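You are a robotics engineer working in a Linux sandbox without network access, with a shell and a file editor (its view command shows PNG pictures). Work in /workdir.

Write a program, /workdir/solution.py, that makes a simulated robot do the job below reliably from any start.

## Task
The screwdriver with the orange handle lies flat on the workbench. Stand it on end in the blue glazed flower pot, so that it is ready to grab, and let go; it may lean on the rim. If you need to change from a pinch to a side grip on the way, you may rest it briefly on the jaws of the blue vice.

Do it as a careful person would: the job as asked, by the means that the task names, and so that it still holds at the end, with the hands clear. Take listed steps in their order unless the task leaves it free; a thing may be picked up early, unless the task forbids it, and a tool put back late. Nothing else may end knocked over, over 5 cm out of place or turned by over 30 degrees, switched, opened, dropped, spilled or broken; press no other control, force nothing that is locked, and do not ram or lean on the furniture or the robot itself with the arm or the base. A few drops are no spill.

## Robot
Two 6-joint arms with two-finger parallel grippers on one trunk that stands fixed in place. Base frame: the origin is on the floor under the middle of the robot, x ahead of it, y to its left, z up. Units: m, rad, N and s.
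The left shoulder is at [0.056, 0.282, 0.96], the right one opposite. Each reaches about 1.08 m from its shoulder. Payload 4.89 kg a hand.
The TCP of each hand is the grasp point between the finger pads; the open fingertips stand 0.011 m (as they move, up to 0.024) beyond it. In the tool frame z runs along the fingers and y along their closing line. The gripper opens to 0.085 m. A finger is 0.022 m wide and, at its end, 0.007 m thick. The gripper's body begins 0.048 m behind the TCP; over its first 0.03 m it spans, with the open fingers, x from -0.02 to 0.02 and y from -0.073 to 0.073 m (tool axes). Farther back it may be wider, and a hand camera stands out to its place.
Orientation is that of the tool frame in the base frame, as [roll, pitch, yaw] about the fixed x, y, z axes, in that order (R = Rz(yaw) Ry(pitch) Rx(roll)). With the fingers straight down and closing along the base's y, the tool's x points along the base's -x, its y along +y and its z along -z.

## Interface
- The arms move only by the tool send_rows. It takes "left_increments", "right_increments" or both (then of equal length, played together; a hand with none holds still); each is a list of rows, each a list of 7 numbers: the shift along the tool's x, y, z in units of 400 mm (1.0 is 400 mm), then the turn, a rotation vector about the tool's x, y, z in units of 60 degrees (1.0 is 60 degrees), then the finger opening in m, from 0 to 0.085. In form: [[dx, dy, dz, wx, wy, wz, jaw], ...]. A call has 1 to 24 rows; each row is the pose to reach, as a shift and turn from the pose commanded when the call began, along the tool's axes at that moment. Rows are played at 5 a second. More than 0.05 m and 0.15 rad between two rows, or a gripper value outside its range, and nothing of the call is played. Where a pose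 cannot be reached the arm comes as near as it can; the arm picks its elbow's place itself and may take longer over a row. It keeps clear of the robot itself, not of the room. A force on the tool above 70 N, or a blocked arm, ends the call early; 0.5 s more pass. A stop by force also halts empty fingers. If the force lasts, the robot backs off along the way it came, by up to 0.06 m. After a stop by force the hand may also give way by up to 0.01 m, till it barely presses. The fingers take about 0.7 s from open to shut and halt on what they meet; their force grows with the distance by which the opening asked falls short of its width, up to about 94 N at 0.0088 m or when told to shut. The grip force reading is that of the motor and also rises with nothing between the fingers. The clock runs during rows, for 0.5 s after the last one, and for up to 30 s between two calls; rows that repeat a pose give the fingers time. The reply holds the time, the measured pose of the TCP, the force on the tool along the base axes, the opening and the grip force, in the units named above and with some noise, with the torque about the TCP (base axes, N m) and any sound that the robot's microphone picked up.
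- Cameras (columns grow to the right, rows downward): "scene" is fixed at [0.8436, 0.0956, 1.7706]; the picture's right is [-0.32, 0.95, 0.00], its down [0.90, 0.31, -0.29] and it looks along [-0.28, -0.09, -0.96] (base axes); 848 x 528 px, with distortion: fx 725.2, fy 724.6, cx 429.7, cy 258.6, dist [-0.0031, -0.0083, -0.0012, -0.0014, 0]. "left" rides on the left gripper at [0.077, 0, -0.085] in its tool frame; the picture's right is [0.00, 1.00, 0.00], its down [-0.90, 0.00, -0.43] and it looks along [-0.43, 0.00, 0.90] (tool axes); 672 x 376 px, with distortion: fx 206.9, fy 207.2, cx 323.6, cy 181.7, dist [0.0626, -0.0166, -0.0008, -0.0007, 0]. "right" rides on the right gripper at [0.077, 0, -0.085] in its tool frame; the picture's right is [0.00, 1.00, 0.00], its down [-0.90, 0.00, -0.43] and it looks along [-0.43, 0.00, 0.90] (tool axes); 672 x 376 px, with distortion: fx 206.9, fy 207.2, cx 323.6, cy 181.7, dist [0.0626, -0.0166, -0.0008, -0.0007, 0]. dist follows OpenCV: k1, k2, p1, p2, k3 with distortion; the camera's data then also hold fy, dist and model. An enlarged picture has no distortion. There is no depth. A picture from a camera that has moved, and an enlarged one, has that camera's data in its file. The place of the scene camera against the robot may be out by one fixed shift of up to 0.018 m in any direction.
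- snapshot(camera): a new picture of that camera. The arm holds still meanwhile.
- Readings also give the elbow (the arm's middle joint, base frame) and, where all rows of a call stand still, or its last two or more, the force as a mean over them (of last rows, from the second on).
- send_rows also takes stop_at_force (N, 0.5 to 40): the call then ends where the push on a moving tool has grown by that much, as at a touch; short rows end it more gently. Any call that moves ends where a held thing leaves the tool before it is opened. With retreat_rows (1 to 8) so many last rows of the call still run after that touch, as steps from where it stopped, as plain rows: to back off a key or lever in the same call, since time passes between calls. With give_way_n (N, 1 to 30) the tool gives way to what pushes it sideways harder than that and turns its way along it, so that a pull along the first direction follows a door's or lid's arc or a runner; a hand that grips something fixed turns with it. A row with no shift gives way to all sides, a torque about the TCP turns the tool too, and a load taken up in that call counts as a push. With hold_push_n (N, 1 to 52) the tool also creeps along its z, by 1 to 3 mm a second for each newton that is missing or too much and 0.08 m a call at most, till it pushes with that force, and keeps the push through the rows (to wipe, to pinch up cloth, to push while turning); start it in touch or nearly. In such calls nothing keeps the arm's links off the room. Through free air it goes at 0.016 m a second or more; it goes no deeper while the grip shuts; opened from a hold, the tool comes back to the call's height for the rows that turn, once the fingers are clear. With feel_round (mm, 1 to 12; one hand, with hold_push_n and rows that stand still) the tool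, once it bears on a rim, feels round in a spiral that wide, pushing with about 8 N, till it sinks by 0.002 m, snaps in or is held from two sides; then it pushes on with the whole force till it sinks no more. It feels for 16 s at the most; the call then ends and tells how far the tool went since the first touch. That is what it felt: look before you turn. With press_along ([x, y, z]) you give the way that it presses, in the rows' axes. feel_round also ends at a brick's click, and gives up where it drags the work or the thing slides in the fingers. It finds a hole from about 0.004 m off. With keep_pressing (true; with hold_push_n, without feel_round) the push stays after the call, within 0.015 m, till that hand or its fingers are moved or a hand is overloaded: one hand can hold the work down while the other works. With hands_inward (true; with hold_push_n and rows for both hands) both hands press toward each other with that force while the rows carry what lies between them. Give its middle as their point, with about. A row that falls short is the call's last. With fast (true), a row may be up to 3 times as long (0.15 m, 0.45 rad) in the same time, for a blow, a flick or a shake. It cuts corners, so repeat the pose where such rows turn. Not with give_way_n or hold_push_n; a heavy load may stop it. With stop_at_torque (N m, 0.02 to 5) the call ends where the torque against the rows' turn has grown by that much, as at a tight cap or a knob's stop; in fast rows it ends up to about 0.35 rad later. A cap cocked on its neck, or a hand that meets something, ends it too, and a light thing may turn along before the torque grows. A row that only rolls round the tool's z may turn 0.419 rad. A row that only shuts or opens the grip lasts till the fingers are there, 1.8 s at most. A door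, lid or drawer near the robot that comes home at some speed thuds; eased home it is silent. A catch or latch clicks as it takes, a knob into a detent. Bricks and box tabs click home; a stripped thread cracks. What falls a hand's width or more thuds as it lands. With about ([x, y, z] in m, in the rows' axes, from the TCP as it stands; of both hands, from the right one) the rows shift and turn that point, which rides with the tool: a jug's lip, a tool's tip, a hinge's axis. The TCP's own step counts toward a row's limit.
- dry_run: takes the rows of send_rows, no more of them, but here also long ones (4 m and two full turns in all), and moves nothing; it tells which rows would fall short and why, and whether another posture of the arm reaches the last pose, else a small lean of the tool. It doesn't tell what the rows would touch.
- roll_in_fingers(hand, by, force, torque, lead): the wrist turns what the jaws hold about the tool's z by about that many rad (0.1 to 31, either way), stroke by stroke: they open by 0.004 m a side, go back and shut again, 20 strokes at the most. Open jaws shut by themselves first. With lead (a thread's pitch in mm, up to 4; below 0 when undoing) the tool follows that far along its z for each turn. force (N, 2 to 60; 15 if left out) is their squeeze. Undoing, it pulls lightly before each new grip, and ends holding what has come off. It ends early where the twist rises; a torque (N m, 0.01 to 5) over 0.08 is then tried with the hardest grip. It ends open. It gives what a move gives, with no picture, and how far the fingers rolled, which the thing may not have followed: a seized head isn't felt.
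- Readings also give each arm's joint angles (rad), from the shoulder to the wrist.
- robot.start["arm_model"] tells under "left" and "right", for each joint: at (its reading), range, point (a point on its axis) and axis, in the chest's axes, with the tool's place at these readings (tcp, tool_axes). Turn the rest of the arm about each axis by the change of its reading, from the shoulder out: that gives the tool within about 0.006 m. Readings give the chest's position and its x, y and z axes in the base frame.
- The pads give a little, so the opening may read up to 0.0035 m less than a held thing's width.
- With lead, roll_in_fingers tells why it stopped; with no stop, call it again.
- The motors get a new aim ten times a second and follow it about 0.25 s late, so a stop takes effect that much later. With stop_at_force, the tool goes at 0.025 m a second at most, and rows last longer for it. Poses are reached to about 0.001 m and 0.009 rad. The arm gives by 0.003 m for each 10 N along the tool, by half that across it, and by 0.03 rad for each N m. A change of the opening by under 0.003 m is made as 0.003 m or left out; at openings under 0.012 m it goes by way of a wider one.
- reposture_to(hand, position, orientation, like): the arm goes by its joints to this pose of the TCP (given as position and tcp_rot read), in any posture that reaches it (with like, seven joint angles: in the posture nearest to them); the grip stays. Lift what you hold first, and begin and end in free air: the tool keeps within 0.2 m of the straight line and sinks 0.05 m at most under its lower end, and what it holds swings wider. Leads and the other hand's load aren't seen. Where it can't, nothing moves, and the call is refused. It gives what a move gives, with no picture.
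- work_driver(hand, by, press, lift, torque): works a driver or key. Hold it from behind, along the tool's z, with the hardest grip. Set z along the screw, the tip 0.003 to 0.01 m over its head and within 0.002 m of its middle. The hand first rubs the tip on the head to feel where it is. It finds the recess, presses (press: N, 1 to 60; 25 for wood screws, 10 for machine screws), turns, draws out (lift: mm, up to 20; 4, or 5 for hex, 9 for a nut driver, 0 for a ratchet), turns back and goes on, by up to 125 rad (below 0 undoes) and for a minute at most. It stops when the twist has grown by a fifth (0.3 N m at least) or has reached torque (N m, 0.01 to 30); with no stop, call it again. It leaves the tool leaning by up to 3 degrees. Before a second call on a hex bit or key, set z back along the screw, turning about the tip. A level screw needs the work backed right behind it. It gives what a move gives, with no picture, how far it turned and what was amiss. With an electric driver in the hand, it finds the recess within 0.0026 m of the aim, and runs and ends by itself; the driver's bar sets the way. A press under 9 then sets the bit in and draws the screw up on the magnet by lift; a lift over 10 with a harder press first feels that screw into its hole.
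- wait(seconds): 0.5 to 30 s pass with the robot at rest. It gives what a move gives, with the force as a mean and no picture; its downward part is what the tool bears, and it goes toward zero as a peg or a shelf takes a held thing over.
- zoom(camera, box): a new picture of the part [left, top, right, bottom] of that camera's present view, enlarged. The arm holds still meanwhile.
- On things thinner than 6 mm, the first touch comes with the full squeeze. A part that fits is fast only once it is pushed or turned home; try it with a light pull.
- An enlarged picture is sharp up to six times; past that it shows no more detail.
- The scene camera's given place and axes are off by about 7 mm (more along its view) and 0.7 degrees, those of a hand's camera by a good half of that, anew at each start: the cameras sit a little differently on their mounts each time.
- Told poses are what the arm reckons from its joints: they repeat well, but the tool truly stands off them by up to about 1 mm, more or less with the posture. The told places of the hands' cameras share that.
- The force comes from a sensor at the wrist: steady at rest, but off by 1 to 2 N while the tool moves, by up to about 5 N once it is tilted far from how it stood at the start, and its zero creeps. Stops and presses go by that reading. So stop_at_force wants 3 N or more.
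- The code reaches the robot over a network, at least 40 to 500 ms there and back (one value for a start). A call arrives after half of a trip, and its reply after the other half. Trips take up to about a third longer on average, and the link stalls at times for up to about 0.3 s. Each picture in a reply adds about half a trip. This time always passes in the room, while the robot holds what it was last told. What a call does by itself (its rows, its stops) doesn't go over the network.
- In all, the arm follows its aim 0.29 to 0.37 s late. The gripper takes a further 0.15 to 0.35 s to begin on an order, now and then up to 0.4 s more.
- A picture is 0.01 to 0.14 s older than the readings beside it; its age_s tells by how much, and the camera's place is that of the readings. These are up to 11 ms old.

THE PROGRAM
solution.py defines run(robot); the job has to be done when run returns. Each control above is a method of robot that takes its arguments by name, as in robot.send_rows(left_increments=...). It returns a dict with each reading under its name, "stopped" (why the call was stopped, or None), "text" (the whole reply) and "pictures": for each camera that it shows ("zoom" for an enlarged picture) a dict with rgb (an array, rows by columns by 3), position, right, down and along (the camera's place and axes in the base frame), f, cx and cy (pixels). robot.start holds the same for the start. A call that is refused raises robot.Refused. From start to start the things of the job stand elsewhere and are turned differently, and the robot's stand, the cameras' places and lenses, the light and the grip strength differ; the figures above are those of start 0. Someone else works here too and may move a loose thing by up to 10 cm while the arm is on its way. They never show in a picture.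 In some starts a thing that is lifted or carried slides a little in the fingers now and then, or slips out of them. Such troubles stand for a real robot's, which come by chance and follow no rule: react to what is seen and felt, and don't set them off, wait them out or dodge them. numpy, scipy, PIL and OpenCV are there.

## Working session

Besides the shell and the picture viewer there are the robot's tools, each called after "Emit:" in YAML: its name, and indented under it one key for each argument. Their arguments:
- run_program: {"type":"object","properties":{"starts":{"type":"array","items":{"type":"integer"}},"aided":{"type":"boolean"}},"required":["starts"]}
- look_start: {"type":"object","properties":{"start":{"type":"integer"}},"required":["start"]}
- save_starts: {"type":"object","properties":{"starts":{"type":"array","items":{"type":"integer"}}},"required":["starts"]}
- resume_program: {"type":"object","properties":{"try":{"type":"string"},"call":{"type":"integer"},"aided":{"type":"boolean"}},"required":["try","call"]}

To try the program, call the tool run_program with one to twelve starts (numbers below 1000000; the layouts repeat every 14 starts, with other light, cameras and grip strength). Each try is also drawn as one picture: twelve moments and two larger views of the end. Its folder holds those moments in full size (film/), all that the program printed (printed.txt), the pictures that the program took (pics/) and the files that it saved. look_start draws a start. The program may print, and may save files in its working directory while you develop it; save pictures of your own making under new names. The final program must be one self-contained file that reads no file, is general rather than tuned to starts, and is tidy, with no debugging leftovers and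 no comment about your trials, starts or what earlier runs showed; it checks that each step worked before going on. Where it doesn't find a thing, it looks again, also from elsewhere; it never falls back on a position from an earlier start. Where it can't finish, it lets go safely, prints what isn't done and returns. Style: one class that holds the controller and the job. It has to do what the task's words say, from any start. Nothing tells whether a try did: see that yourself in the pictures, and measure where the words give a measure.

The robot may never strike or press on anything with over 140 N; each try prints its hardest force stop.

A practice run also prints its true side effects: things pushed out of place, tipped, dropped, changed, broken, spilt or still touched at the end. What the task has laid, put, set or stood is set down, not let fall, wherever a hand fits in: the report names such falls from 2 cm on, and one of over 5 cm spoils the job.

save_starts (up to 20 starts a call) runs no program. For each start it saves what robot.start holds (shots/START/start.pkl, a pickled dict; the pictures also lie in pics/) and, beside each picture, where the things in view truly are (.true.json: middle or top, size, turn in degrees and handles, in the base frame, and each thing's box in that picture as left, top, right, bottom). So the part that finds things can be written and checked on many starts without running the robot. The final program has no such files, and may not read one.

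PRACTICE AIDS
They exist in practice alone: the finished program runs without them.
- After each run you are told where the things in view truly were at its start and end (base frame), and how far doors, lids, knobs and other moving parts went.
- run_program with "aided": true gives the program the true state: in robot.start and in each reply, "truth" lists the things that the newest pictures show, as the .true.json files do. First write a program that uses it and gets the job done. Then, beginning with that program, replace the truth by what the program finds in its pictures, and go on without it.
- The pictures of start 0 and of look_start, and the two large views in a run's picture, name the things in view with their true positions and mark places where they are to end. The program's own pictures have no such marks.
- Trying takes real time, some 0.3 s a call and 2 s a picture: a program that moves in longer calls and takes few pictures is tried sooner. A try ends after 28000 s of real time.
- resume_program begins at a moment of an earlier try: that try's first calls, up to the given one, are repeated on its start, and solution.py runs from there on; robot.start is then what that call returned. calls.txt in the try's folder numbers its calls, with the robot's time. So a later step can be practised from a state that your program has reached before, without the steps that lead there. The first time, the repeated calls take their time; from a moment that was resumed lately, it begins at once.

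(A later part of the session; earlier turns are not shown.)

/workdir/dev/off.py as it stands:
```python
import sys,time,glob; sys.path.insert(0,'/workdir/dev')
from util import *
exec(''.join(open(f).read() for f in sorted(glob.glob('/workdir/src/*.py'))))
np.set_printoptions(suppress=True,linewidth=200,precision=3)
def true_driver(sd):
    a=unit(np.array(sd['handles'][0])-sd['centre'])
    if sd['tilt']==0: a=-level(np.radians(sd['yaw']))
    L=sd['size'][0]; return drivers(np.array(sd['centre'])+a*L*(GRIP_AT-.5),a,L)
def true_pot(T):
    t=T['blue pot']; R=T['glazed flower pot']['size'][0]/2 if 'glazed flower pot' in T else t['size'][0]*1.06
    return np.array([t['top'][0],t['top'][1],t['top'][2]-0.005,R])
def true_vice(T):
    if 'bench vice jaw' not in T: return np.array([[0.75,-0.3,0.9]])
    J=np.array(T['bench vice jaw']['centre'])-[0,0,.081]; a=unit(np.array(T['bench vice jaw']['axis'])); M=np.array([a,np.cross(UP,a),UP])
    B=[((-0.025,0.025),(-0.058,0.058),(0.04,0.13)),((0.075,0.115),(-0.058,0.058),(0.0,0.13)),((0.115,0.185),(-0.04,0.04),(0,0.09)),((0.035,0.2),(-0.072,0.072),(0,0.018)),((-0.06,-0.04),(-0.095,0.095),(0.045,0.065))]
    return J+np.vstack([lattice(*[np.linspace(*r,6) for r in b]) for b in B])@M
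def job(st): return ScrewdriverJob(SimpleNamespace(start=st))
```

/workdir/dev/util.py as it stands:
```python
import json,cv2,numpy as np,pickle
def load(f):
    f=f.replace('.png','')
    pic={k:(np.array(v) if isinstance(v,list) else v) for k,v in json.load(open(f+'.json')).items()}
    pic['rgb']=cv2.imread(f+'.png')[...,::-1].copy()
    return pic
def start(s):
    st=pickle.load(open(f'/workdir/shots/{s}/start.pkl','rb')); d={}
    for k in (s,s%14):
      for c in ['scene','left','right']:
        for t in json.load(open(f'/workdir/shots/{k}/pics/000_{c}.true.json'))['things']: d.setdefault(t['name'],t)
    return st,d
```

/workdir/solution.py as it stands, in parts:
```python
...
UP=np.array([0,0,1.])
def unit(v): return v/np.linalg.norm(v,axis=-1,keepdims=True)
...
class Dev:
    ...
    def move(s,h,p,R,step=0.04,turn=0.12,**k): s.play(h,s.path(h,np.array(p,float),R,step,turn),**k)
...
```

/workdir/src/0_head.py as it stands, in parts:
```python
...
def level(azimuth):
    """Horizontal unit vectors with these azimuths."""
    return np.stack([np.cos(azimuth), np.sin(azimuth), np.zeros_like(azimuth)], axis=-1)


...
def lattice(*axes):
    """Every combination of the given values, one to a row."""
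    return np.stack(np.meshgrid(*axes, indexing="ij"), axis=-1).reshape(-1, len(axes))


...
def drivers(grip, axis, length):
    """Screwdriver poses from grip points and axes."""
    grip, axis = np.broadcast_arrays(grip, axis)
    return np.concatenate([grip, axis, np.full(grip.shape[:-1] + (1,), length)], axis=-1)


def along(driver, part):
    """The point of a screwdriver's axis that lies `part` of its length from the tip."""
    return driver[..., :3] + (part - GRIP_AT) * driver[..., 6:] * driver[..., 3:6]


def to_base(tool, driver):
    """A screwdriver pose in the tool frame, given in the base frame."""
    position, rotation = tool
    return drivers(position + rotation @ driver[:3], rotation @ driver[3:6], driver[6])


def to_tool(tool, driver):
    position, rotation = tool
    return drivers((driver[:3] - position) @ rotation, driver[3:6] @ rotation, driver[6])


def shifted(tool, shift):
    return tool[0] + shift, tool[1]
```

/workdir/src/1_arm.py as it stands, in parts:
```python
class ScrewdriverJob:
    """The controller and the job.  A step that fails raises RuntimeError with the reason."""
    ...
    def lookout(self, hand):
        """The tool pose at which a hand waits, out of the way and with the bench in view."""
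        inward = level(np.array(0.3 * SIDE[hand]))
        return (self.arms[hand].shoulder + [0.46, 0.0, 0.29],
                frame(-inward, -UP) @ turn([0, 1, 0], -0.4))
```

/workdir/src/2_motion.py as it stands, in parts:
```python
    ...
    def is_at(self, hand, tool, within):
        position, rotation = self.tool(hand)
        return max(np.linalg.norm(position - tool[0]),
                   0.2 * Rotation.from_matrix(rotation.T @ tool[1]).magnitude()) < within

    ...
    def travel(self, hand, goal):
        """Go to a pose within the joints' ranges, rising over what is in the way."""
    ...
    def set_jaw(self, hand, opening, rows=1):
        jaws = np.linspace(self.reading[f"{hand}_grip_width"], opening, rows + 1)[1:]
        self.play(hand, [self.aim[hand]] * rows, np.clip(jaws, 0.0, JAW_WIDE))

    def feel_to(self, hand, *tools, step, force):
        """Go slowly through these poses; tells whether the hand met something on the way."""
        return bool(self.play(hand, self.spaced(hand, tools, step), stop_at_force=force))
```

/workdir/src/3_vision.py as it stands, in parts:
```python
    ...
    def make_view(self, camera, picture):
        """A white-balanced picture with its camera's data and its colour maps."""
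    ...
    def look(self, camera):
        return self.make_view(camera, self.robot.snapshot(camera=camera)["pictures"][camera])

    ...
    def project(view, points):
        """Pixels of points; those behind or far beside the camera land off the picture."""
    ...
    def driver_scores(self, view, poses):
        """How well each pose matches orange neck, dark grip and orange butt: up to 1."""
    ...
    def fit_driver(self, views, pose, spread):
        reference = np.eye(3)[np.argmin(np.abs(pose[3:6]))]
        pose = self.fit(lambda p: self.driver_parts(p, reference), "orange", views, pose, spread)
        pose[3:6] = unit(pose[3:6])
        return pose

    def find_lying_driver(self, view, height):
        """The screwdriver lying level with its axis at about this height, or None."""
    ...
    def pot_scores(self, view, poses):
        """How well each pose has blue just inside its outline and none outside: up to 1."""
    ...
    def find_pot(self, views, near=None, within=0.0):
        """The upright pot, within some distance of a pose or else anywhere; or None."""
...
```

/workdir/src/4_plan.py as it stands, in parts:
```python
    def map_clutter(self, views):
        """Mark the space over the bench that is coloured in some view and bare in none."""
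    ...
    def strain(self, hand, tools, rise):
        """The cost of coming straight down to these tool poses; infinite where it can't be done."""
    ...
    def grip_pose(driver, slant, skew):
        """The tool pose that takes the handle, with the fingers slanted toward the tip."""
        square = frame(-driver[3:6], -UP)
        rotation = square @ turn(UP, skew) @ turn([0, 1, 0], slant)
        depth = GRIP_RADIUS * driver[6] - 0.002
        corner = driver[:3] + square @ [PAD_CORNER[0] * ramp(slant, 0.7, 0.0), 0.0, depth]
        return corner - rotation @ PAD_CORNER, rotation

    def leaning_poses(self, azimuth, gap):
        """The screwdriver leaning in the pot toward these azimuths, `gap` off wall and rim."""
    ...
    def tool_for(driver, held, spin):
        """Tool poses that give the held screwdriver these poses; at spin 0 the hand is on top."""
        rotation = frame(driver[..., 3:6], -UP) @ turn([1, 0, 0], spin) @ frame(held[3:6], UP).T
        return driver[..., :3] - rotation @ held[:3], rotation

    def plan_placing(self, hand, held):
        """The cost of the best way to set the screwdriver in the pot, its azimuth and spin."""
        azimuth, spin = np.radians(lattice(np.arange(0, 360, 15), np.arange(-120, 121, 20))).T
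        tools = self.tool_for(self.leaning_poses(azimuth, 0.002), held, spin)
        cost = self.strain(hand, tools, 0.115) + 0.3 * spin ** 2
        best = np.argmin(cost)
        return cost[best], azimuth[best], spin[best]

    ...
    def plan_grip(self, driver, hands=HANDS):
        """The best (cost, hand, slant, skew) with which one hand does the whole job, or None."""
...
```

```bash
cd /workdir && sed -i 's/turn(\[0, 1, 0\], -0.4))/turn([0, 1, 0], -0.55))/' src/1_arm.py && cat > src/5_job.py <<'E'
    # ------------------------------------------------------------------ the job

    def stand_back(self):
        for hand in sorted(HANDS, key=lambda h: h != self.hand):
            self.travel(hand, self.lookout(hand))

    def locate_pot(self, scene, hand_views):
        """Find the pot, and by it correct the scene camera's place against the hands'."""
        rough = self.find_pot([scene])
        pot = self.find_pot(hand_views, rough, 0.06)
        if pot is None or rough is None:
            return rough if pot is None else pot
        seen = self.fit(self.pot_parts, "blue", [scene], np.r_[rough[:2], pot[2:]],
                        (0.02, 0.02, 1e-5, 0.002))
        self.scene_shift += pot[:3] - seen[:3]
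        scene.position += pot[:3] - seen[:3]
        return pot

    def survey(self):
        self.stand_back()
        views = [self.look(camera) for camera in ("scene", *HANDS)]
        self.pot = self.locate_pot(views[0], views[1:])
        if self.pot is None:
            raise RuntimeError("the pot was not found")
        self.bench = self.pot[2]
        if self.stands_in_pot(views):
            return True
        self.driver = self.find_lying_driver(views[0], self.bench + GRIP_RADIUS * self.length)
        if self.driver is None:
            raise RuntimeError("the screwdriver was not found")
        self.map_clutter(views)
        return False

    def stands_in_pot(self, views):
        azimuth = np.radians(np.arange(0, 360, 4))
        poses = np.vstack([self.leaning_poses(azimuth, gap) for gap in np.arange(-0.006, 0.02, 0.002)])
        scores = np.array([self.driver_scores(view, poses) for view in views])
        print("stands", scores[:, np.argmax(scores.sum(0))].round(2), scores.max(1).round(2))
        return scores.sum(0).max() > 0.6

    def follow_pot(self, view):
        """Check that the pot still stands where it stood, and else find it again."""
        views = [view]
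        for camera in (HANDS[self.hand == "left"], "scene"):
            if self.pot_scores(views[-1], self.pot[None])[0] > 0.7:
                return
            views.append(self.look(camera))
        pot = self.find_pot(views, self.pot, 0.13)
        if pot is None:
            raise RuntimeError("the pot was lost from view")
        self.pot = pot

    def follow_held(self, view):
        """Measure how the screwdriver now sits between the fingers."""
        tool = self.tool(self.hand)
        slide, sink, swing = lattice(np.arange(-12, 13) * 0.004, np.arange(-4, 5) * 0.004,
                                     np.arange(-10, 11) * 0.08).T[..., None]
        axis, across = self.held[3:6], np.cross(self.held[3:6], [0, 1, 0])
        poses = drivers(tool[0] + (self.held[:3] + slide * axis + sink * across) @ tool[1].T,
                        (np.cos(swing) * axis + np.sin(swing) * across) @ tool[1].T, self.length)
        change = np.abs(slide) + 3 * np.abs(sink) + 0.15 * np.abs(swing)
        pose = poses[np.argmax(self.driver_scores(view, poses) - change[:, 0])]
        pose = self.fit_driver([view], pose, (0.005, 0.005, 0.005, 0.1, 0.1, 0.1, 1e-5))
        if self.driver_scores(view, pose[None])[0] > 0.3:
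            self.held = to_tool(tool, pose)

    def approach(self):
        """Bring a hand over the screwdriver; gives the grip's slant and skew and the view."""
        for _ in range(4):
            plan = self.plan_grip(self.driver)
            if plan is None:
                raise RuntimeError("no hand can take the screwdriver")
            _, hand, slant, skew = plan
            if hand != self.hand:
                self.stand_back()
                self.hand = hand
            self.travel(hand, shifted(self.grip_pose(self.driver, slant, skew), 0.12 * UP))
            view = self.look(hand)
            seen = self.find_lying_driver(view, self.driver[2])
            if seen is None:
                raise RuntimeError("the screwdriver is no longer where it lay")
            self.follow_pot(view)
            moved = np.linalg.norm(seen[:2] - self.driver[:2]) > 0.025 or seen[3:6] @ self.driver[3:6] < 0.99
            self.driver = seen
            if not moved and np.isfinite(self.strain(hand, self.grip_pose(seen, slant, skew), 0.1)):
                return slant, skew, view
        raise RuntimeError("the screwdriver did not stay in one place")

    def pick_up(self):
        slant, skew, view = self.approach()
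        hand, views = self.hand, [view]
        self.jaw[hand] = JAW_READY
        for height in (0.045, 0.01):
            goal = shifted(self.grip_pose(self.driver, slant, skew), height * UP)
            if height > 0.03:
                self.move(hand, goal, step=0.025)
            elif self.feel_to(hand, goal, step=0.005, force=5):
                raise RuntimeError("the fingers met something over the screwdriver")
            views.append(self.look(hand))
            self.driver = self.fit_driver(views, self.driver, (0.01, 0.01, 0.015, 0.1, 0.1, 1e-4, 0.01))
            if self.driver_scores(views[-1], self.driver[None])[0] < 0.4:
                raise RuntimeError("the screwdriver is no longer under the hand")
        self.length = self.driver[6]
        grip = self.grip_pose(self.driver, slant, skew)
        if self.feel_to(hand, shifted(grip, 0.008 * UP), shifted(grip, -0.016 * UP), step=0.002, force=4):
            grip[0][2] = self.tool(hand)[0][2] + 0.004 * np.cos(slant) + 0.0015
        self.move(hand, grip)
        self.set_jaw(hand, 0.0, rows=6)
        self.set_jaw(hand, 0.0)
        if abs(self.reading[f"{hand}_grip_width"] - 2 * GRIP_RADIUS * self.length) > 0.008:
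            raise RuntimeError("the fingers did not shut on the handle")
        self.held = to_tool((grip[0], self.grip_pose(self.driver, slant, 0.0)[1]), self.driver)
        self.follow_held(self.look(hand))
        self.move(hand, shifted(grip, 0.07 * UP), step=0.02)
        self.follow_held(self.look(hand))

    def over_pot(self, azimuth, spin, height):
        """The tool pose with the screwdriver this high over its seat, clear of wall and rim."""
        seat = self.tool_for(self.leaning_poses(azimuth, 0.002), self.held, spin)
        return shifted(seat, height * UP + np.clip(0.3 * height, 0, 0.02) * level(azimuth))

    def set_in_pot(self):
        hand = self.hand
        for _ in range(4):
            cost, azimuth, spin = self.plan_placing(hand, self.held)
            if not np.isfinite(cost):
                raise RuntimeError(f"the {hand} hand can't reach the pot")
            self.travel(hand, self.over_pot(azimuth, spin, 0.115))
            views = [self.look(hand)]
            self.follow_held(views[0])
            self.follow_pot(views[0])
            if self.is_at(hand, self.over_pot(azimuth, spin, 0.115), 0.015):
                break
        else:
            raise RuntimeError("screwdriver and pot could not be lined up")
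        for height in (0.05, 0.015):
            if self.feel_to(hand, self.over_pot(azimuth, spin, height), step=0.005, force=4):
                raise RuntimeError("the screwdriver met something on its way into the pot")
            views.append(self.look(hand))
            self.follow_held(views[-1])
            self.pot = self.fit(self.pot_parts, "blue", views, self.pot, (0.01, 0.01, 0.006, 0.002))
        self.feel_to(hand, self.over_pot(azimuth, spin, 0.006), self.over_pot(azimuth, spin, -0.008),
                     step=0.0012, force=3)
        self.look(hand)
        self.held = None
        self.set_jaw(hand, 0.07, rows=10)
        self.look(hand)
        back = shifted(self.aim[hand], -0.06 * self.aim[hand][1][:, 2])
        self.move(hand, back, shifted(back, 0.08 * UP), step=0.02)
        self.stands_in_pot([self.look(hand)])

    def run(self):
        for _ in range(3):
            try:
                if self.survey():
                    return
                self.pick_up()
                self.set_in_pot()
            except RuntimeError as failure:
                print(failure)
                if self.held is not None:
                    return
                self.jaw = {hand: JAW_WIDE for hand in HANDS}


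def run(robot):
    ScrewdriverJob(robot).run()
E
cat > dev/wrap.py <<'E'


# ---- development wrapper: logging only
import pickle
class _Spy:
    def __init__(s,robot,log): s._r=robot; s.start=robot.start; s.Refused=robot.Refused; s.log=log; s.T={}; s.rec=[]; s.last=robot.start; s.n=0; s.job=None
    def __getattr__(s,name):
        f=getattr(s._r,name)
        def g(**k):
            r=f(**k); s.n+=1
            if 'time_s' in r: s.last=r
            for t in r.get('truth',[]) if r['pictures'] else []: s.T[t['name']]=t
            for c,p in r['pictures'].items():
                q={a:b for a,b in p.items() if a!='rgb'}; q['png']=cv2.imencode('.png',p['rgb'])[1]
                import inspect
                s.rec.append(dict(cam=c,pic=q,T=dict(s.T),held=s.job.held is not None,hand=s.job.hand,where=[f.function for f in inspect.stack()[2:5]],r={a:b for a,b in s.last.items() if a not in('pictures','truth','text')}))
                s.log('  #%d pic %d %s'%(s.n,len(s.rec)-1,c))
            if name=='send_rows':
                h='left' if 'left_increments' in k else 'right'
                ex={a:b for a,b in r.items() if a not in s.start and 'allow' not in a and 'mean' not in a and 'stopped' not in a}
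                s.log('  #%d t%.1f %s n%d %s w%.4f f%.0f F%s %s %s'%(s.n,r['time_s'],h[0],len(k[h+'_increments']),r[h+'_position'],r[h+'_grip_width'],r[h+'_finger_force'],r[h+'_contact_force'],(r['stopped'] or '').replace('the force on the tool changed by as much as was asked','TOUCH').split('; the commanded')[0],ex or ''))
            return r
        return g
def _td(T):
    sd=T['cross screwdriver']; a=unit(np.array(sd['handles'][0])-sd['centre'])
    if abs(a[2])<0.03: a=-level(np.radians(sd['yaw']))
    L=sd['size'][0]; return drivers(np.array(sd['centre'])+a*L*(GRIP_AT-.5),a,L)
def _tp(T):
    t=T['blue pot']; R=T['glazed flower pot']['size'][0]/2 if 'glazed flower pot' in T else t['size'][0]*1.06
    return np.array([t['top'][0],t['top'][1],t['top'][2]-0.005,R])
def run(robot):
    np.set_printoptions(suppress=True,linewidth=200,precision=3)
    out=open('log.txt','w')
    def log(*a): out.write(' '.join(map(str,a))+'\n'); out.flush()
    import builtins
    def both(*a): log('PRINT',*a); builtins.print(*a)
    globals()['print']=both
    spy=_Spy(robot,log); J=ScrewdriverJob(spy); spy.job=J
    mm=lambda v:np.round(np.asarray(v)*1000,1)
    def derr(d):
        if d is None: return None
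        if 'cross screwdriver' not in spy.T: return d
        t=_td(spy.T); return 'grip err %s tip err %s dL %s'%(mm((d-t)[:3]),mm(along(d,0)-along(t,0)),mm(d[6]-t[6]))
    def perr(p):
        if p is None: return None
        return 'err %s'%mm(p-_tp(spy.T)) if 'blue pot' in spy.T else p
    def heldinfo(r):
        if J.held is None: return None
        tl=J.tool(J.hand); f=lambda h:'%s %.1f'%(mm(h[:3]),np.degrees(np.arctan2(-h[5],-h[3])))
        return '%s est %s'%(r,f(J.held))+(' true %s '%f(to_tool(tl,_td(spy.T)))+derr(to_base(tl,J.held))+' pot %s'%perr(J.pot) if spy.T else '')
    def hook(name,fmt):
        if not hasattr(J,name): return
        f=getattr(J,name)
        def g(*a,**k):
            if fmt is None: log(name.upper())
            r=f(*a,**k)
            if fmt: log(name,fmt(r))
            return r
        setattr(J,name,g)
    hook('locate_pot',lambda p:'%s shift %s'%(perr(p),mm(J.scene_shift))); hook('find_lying_driver',derr); hook('plan_grip',lambda b:b and (round(float(b[0]),2),b[1],np.degrees(b[2:])))
    hook('follow_pot',lambda r:perr(J.pot)); hook('follow_held',heldinfo); hook('stands_in_pot',str)
    for n in ('survey','pick_up','set_in_pot','lay_down','recover','let_go'): hook(n,None)
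    try: J.run()
    finally:
        if spy.T:
            t=_td(spy.T); log('END lean %.0f tip'%np.degrees(np.arccos(t[5])),mm(along(t,0)-_tp(spy.T)[:3]))
        pickle.dump(dict(rec=spy.rec,start={a:b for a,b in robot.start.items() if a!='pictures'}),open('rec.pkl','wb'))
E
cat > mk.sh <<'E'
#!/bin/bash
cd /workdir; cat src/*.py > solution.py; [ "$1" = dev ] && cat dev/wrap.py >> solution.py; python3 -m py_compile solution.py
E
chmod +x mk.sh; ./mk.sh dev
```

```text
(no output)
```

Emit:
run_program:
  starts: [0,1,11,12]
  aided: true

```text
start 0: the program ran to its end; ended at 8 s after 11 calls; force stops 0; side effects: none; picture: runs/009_start0/film.png
truly, at the start (base frame, m): cross screwdriver middle [0.8, -0.149, 0.898], turned -84.0 degrees; blue pot top [0.745, 0.193, 0.888], turned 5.0 degrees; glazed flower pot middle [0.745, 0.193, 0.931], turned 5.0 degrees; spanner middle [0.787, 0.407, 0.887], turned 4.0 degrees; bench vice handle middle [0.697, -0.414, 0.938], turned to 0.0 degrees (shut 0.0, open 360.0); bench vice jaw middle [0.747, -0.41, 0.964], slid to 0.0 (shut -0.02, open 0.052)
truly, at the end (base frame, m): cross screwdriver middle [0.8, -0.149, 0.898], turned -84.0 degrees; blue pot top [0.745, 0.193, 0.888], turned 5.0 degrees; bench vice handle middle [0.697, -0.414, 0.938], turned to 0.0 degrees (shut 0.0, open 360.0); bench vice jaw middle [0.747, -0.41, 0.964], slid to 0.0 (shut -0.02, open 0.052)
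truly, parts that move: bench vice handle turns from 0 (shut) to 360 (open) degrees: 0 at the start, 0 to 0 on the way, 0 at the end; bench vice jaw slides from -20 (shut) to 52 (open) mm: 0 at the start, 0 to 0 on the way, 0 at the end
stands [0. 0. 0.] [0. 0. 0.]
no hand can take the screwdriver
stands [0. 0. 0.] [0. 0. 0.]
no hand can take the screwdriver
stands [0. 0. 0.] [0. 0. 0.]
no hand can take the screwdriver

start 1: the program ran to its end; ended at 8 s after 11 calls; force stops 0; side effects: none; picture: runs/009_start1/film.png
truly, at the start (base frame, m): cross screwdriver middle [0.903, -0.301, 0.896], turned -14.0 degrees; blue pot top [0.799, -0.056, 0.886], turned -15.0 degrees; bench vice handle middle [0.722, -0.448, 0.936], turned to 0.0 degrees (shut 0.0, open 360.0); bench vice jaw middle [0.772, -0.448, 0.962], slid to 0.0 (shut -0.02, open 0.052); glazed flower pot middle [0.799, -0.056, 0.925], turned -15.0 degrees; spanner middle [0.864, 0.207, 0.885], turned 1.0 degrees
truly, at the end (base frame, m): cross screwdriver middle [0.903, -0.301, 0.896], turned -14.0 degrees; blue pot top [0.799, -0.056, 0.886], turned -15.0 degrees; bench vice handle middle [0.722, -0.448, 0.936], turned to 0.0 degrees (shut 0.0, open 360.0); bench vice jaw middle [0.772, -0.448, 0.962], slid to 0.0 (shut -0.02, open 0.052)
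truly, parts that move: bench vice handle turns from 0 (shut) to 360 (open) degrees: 0 at the start, 0 to 0 on the way, 0 at the end; bench vice jaw slides from -20 (shut) to 52 (open) mm: 0 at the start, 0 to 0 on the way, 0 at the end
stands [0. 0. 0.] [0. 0. 0.]
no hand can take the screwdriver
stands [0. 0. 0.] [0. 0. 0.]
no hand can take the screwdriver
stands [0. 0. 0.] [0. 0. 0.]
no hand can take the screwdriver

start 11: the program ran to its end; ended at 23 s after 23 calls; force stops 0; side effects: none; picture: runs/009_start11/film.png
truly, at the start (base frame, m): cross screwdriver middle [0.913, -0.145, 0.886], turned 57.0 degrees; blue pot top [0.842, 0.175, 0.876], turned 102.0 degrees; bench vice handle middle [0.686, -0.485, 0.926], turned to 0.0 degrees (shut 0.0, open 360.0); bench vice jaw middle [0.736, -0.489, 0.952], slid to 0.0 (shut -0.02, open 0.052); glazed flower pot middle [0.842, 0.175, 0.916], turned 102.0 degrees
truly, at the end (base frame, m): cross screwdriver middle [0.913, -0.145, 0.886], turned 57.0 degrees; blue pot top [0.842, 0.175, 0.876], turned 102.0 degrees; bench vice handle middle [0.686, -0.485, 0.926], turned to 0.0 degrees (shut 0.0, open 360.0); bench vice jaw middle [0.736, -0.489, 0.952], slid to 0.0 (shut -0.02, open 0.052)
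truly, parts that move: bench vice handle turns from 0 (shut) to 360 (open) degrees: 0 at the start, 0 to 0 on the way, 0 at the end; bench vice jaw slides from -20 (shut) to 52 (open) mm: 0 at the start, 0 to 0 on the way, 0 at the end
stands [0. 0. 0.] [0. 0. 0.]
no hand can take the screwdriver
stands [0. 0. 0.] [0. 0. 0.]
the screwdriver did not stay in one place
stands [0. 0. 0.] [0. 0. 0.]
no hand can take the screwdriver

start 12: the program ran to its end; ended at 7 s after 11 calls; force stops 0; side effects: none; picture: runs/009_start12/film.png
truly, at the start (base frame, m): cross screwdriver middle [0.776, -0.062, 0.887], turned 102.0 degrees; blue pot top [0.84, 0.148, 0.876], turned 97.0 degrees; bench vice handle middle [0.701, -0.369, 0.926], turned to 0.0 degrees (shut 0.0, open 360.0); bench vice jaw middle [0.751, -0.367, 0.952], slid to 0.0 (shut -0.02, open 0.052); glazed flower pot middle [0.84, 0.148, 0.919], turned 97.0 degrees; spanner middle [0.857, 0.36, 0.875], turned 3.0 degrees
truly, at the end (base frame, m): cross screwdriver middle [0.776, -0.062, 0.887], turned 102.0 degrees; blue pot top [0.84, 0.148, 0.876], turned 97.0 degrees; bench vice handle middle [0.701, -0.369, 0.926], turned to 0.0 degrees (shut 0.0, open 360.0); bench vice jaw middle [0.751, -0.367, 0.952], slid to 0.0 (shut -0.02, open 0.052)
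truly, parts that move: bench vice handle turns from 0 (shut) to 360 (open) degrees: 0 at the start, 0 to 0 on the way, 0 at the end; bench vice jaw slides from -20 (shut) to 52 (open) mm: 0 at the start, 0 to 0 on the way, 0 at the end
stands [0. 0. 0.] [0. 0. 0.]
no hand can take the screwdriver
stands [0. 0. 0.] [0. 0. 0.]
no hand can take the screwdriver
stands [0. 0. 0.] [0. 0. 0.]
no hand can take the screwdriver
```

```bash
cd /workdir && head -12 runs/009_start0/log.txt; cat >> dev/off.py <<'E'
def rec(run):
    D=pickle.load(open(glob.glob(f'/workdir/runs/{run}/**/rec.pkl',recursive=True)[0],'rb'))
    for r in D['rec']: r['pic']['rgb']=cv2.imdecode(r['pic'].pop('png'),1)
    return D
E
cat > dev/tc.py <<'E'
from off import *
rows=[]
for run in sys.argv[1:]:
    D=rec(run); J=job(D['start']); views=[J.make_view(r['cam'],r['pic']) for r in D['rec'][:3]]
    J.pot=J.locate_pot(views[0],views[1:]); J.bench=J.pot[2]; J.driver=J.find_lying_driver(views[0],J.bench+.015); J.map_clutter(views)
    g=lattice(np.arange(1.25,0.58,-0.002),np.arange(0.7,-0.75,-0.002),[J.bench]); uv=J.project(views[0],g).astype('f4').reshape(335,-1,2)
    o=cv2.remap(np.clip(views[0].rgb,0,255).astype('u1'),uv[...,0],uv[...,1],1)[...,::-1].copy()
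    P=J.clutter.data; 
    for p in P[np.argsort(P[:,2])]:
        c=cv2.applyColorMap(np.uint8([[min(255,(p[2]-J.bench)/.13*255)]]),cv2.COLORMAP_JET)[0,0].tolist()
        cv2.circle(o,(int((0.7-p[1])/.002),int((1.25-p[0])/.002)),2,c,-1)
    rows.append(np.hstack([o]+[cv2.resize(np.clip(v.rgb,0,255).astype('u1')[::-1,::-1,::-1],(480,335)) for v in views[1:]]))
cv2.imwrite('/workdir/my/g.png',np.vstack(rows))
E
cd dev; python3 tc.py 009_start0 009_start1 009_start11
```

```text
SURVEY
  #1 t2.2 l n7 [0.5199, 0.4201, 1.2504] w0.0851 f0 F[-0.2, 0.2, -1.0]  
  #2 t4.7 r n8 [0.5198, -0.4205, 1.2501] w0.0851 f0 F[-0.3, 0.5, -0.9]  
  #3 pic 0 scene
  #4 pic 1 left
  #5 pic 2 right
locate_pot err [ 0.5  4.3  3.7 -1.8] shift [12.   3.9  0. ]
PRINT stands [0. 0. 0.] [0. 0. 0.]
stands_in_pot False
find_lying_driver grip err [-0.1  7.1  3.9] tip err [-1.9 13.4  3.9] dL -8.2
PICK_UP
plan_grip None
```

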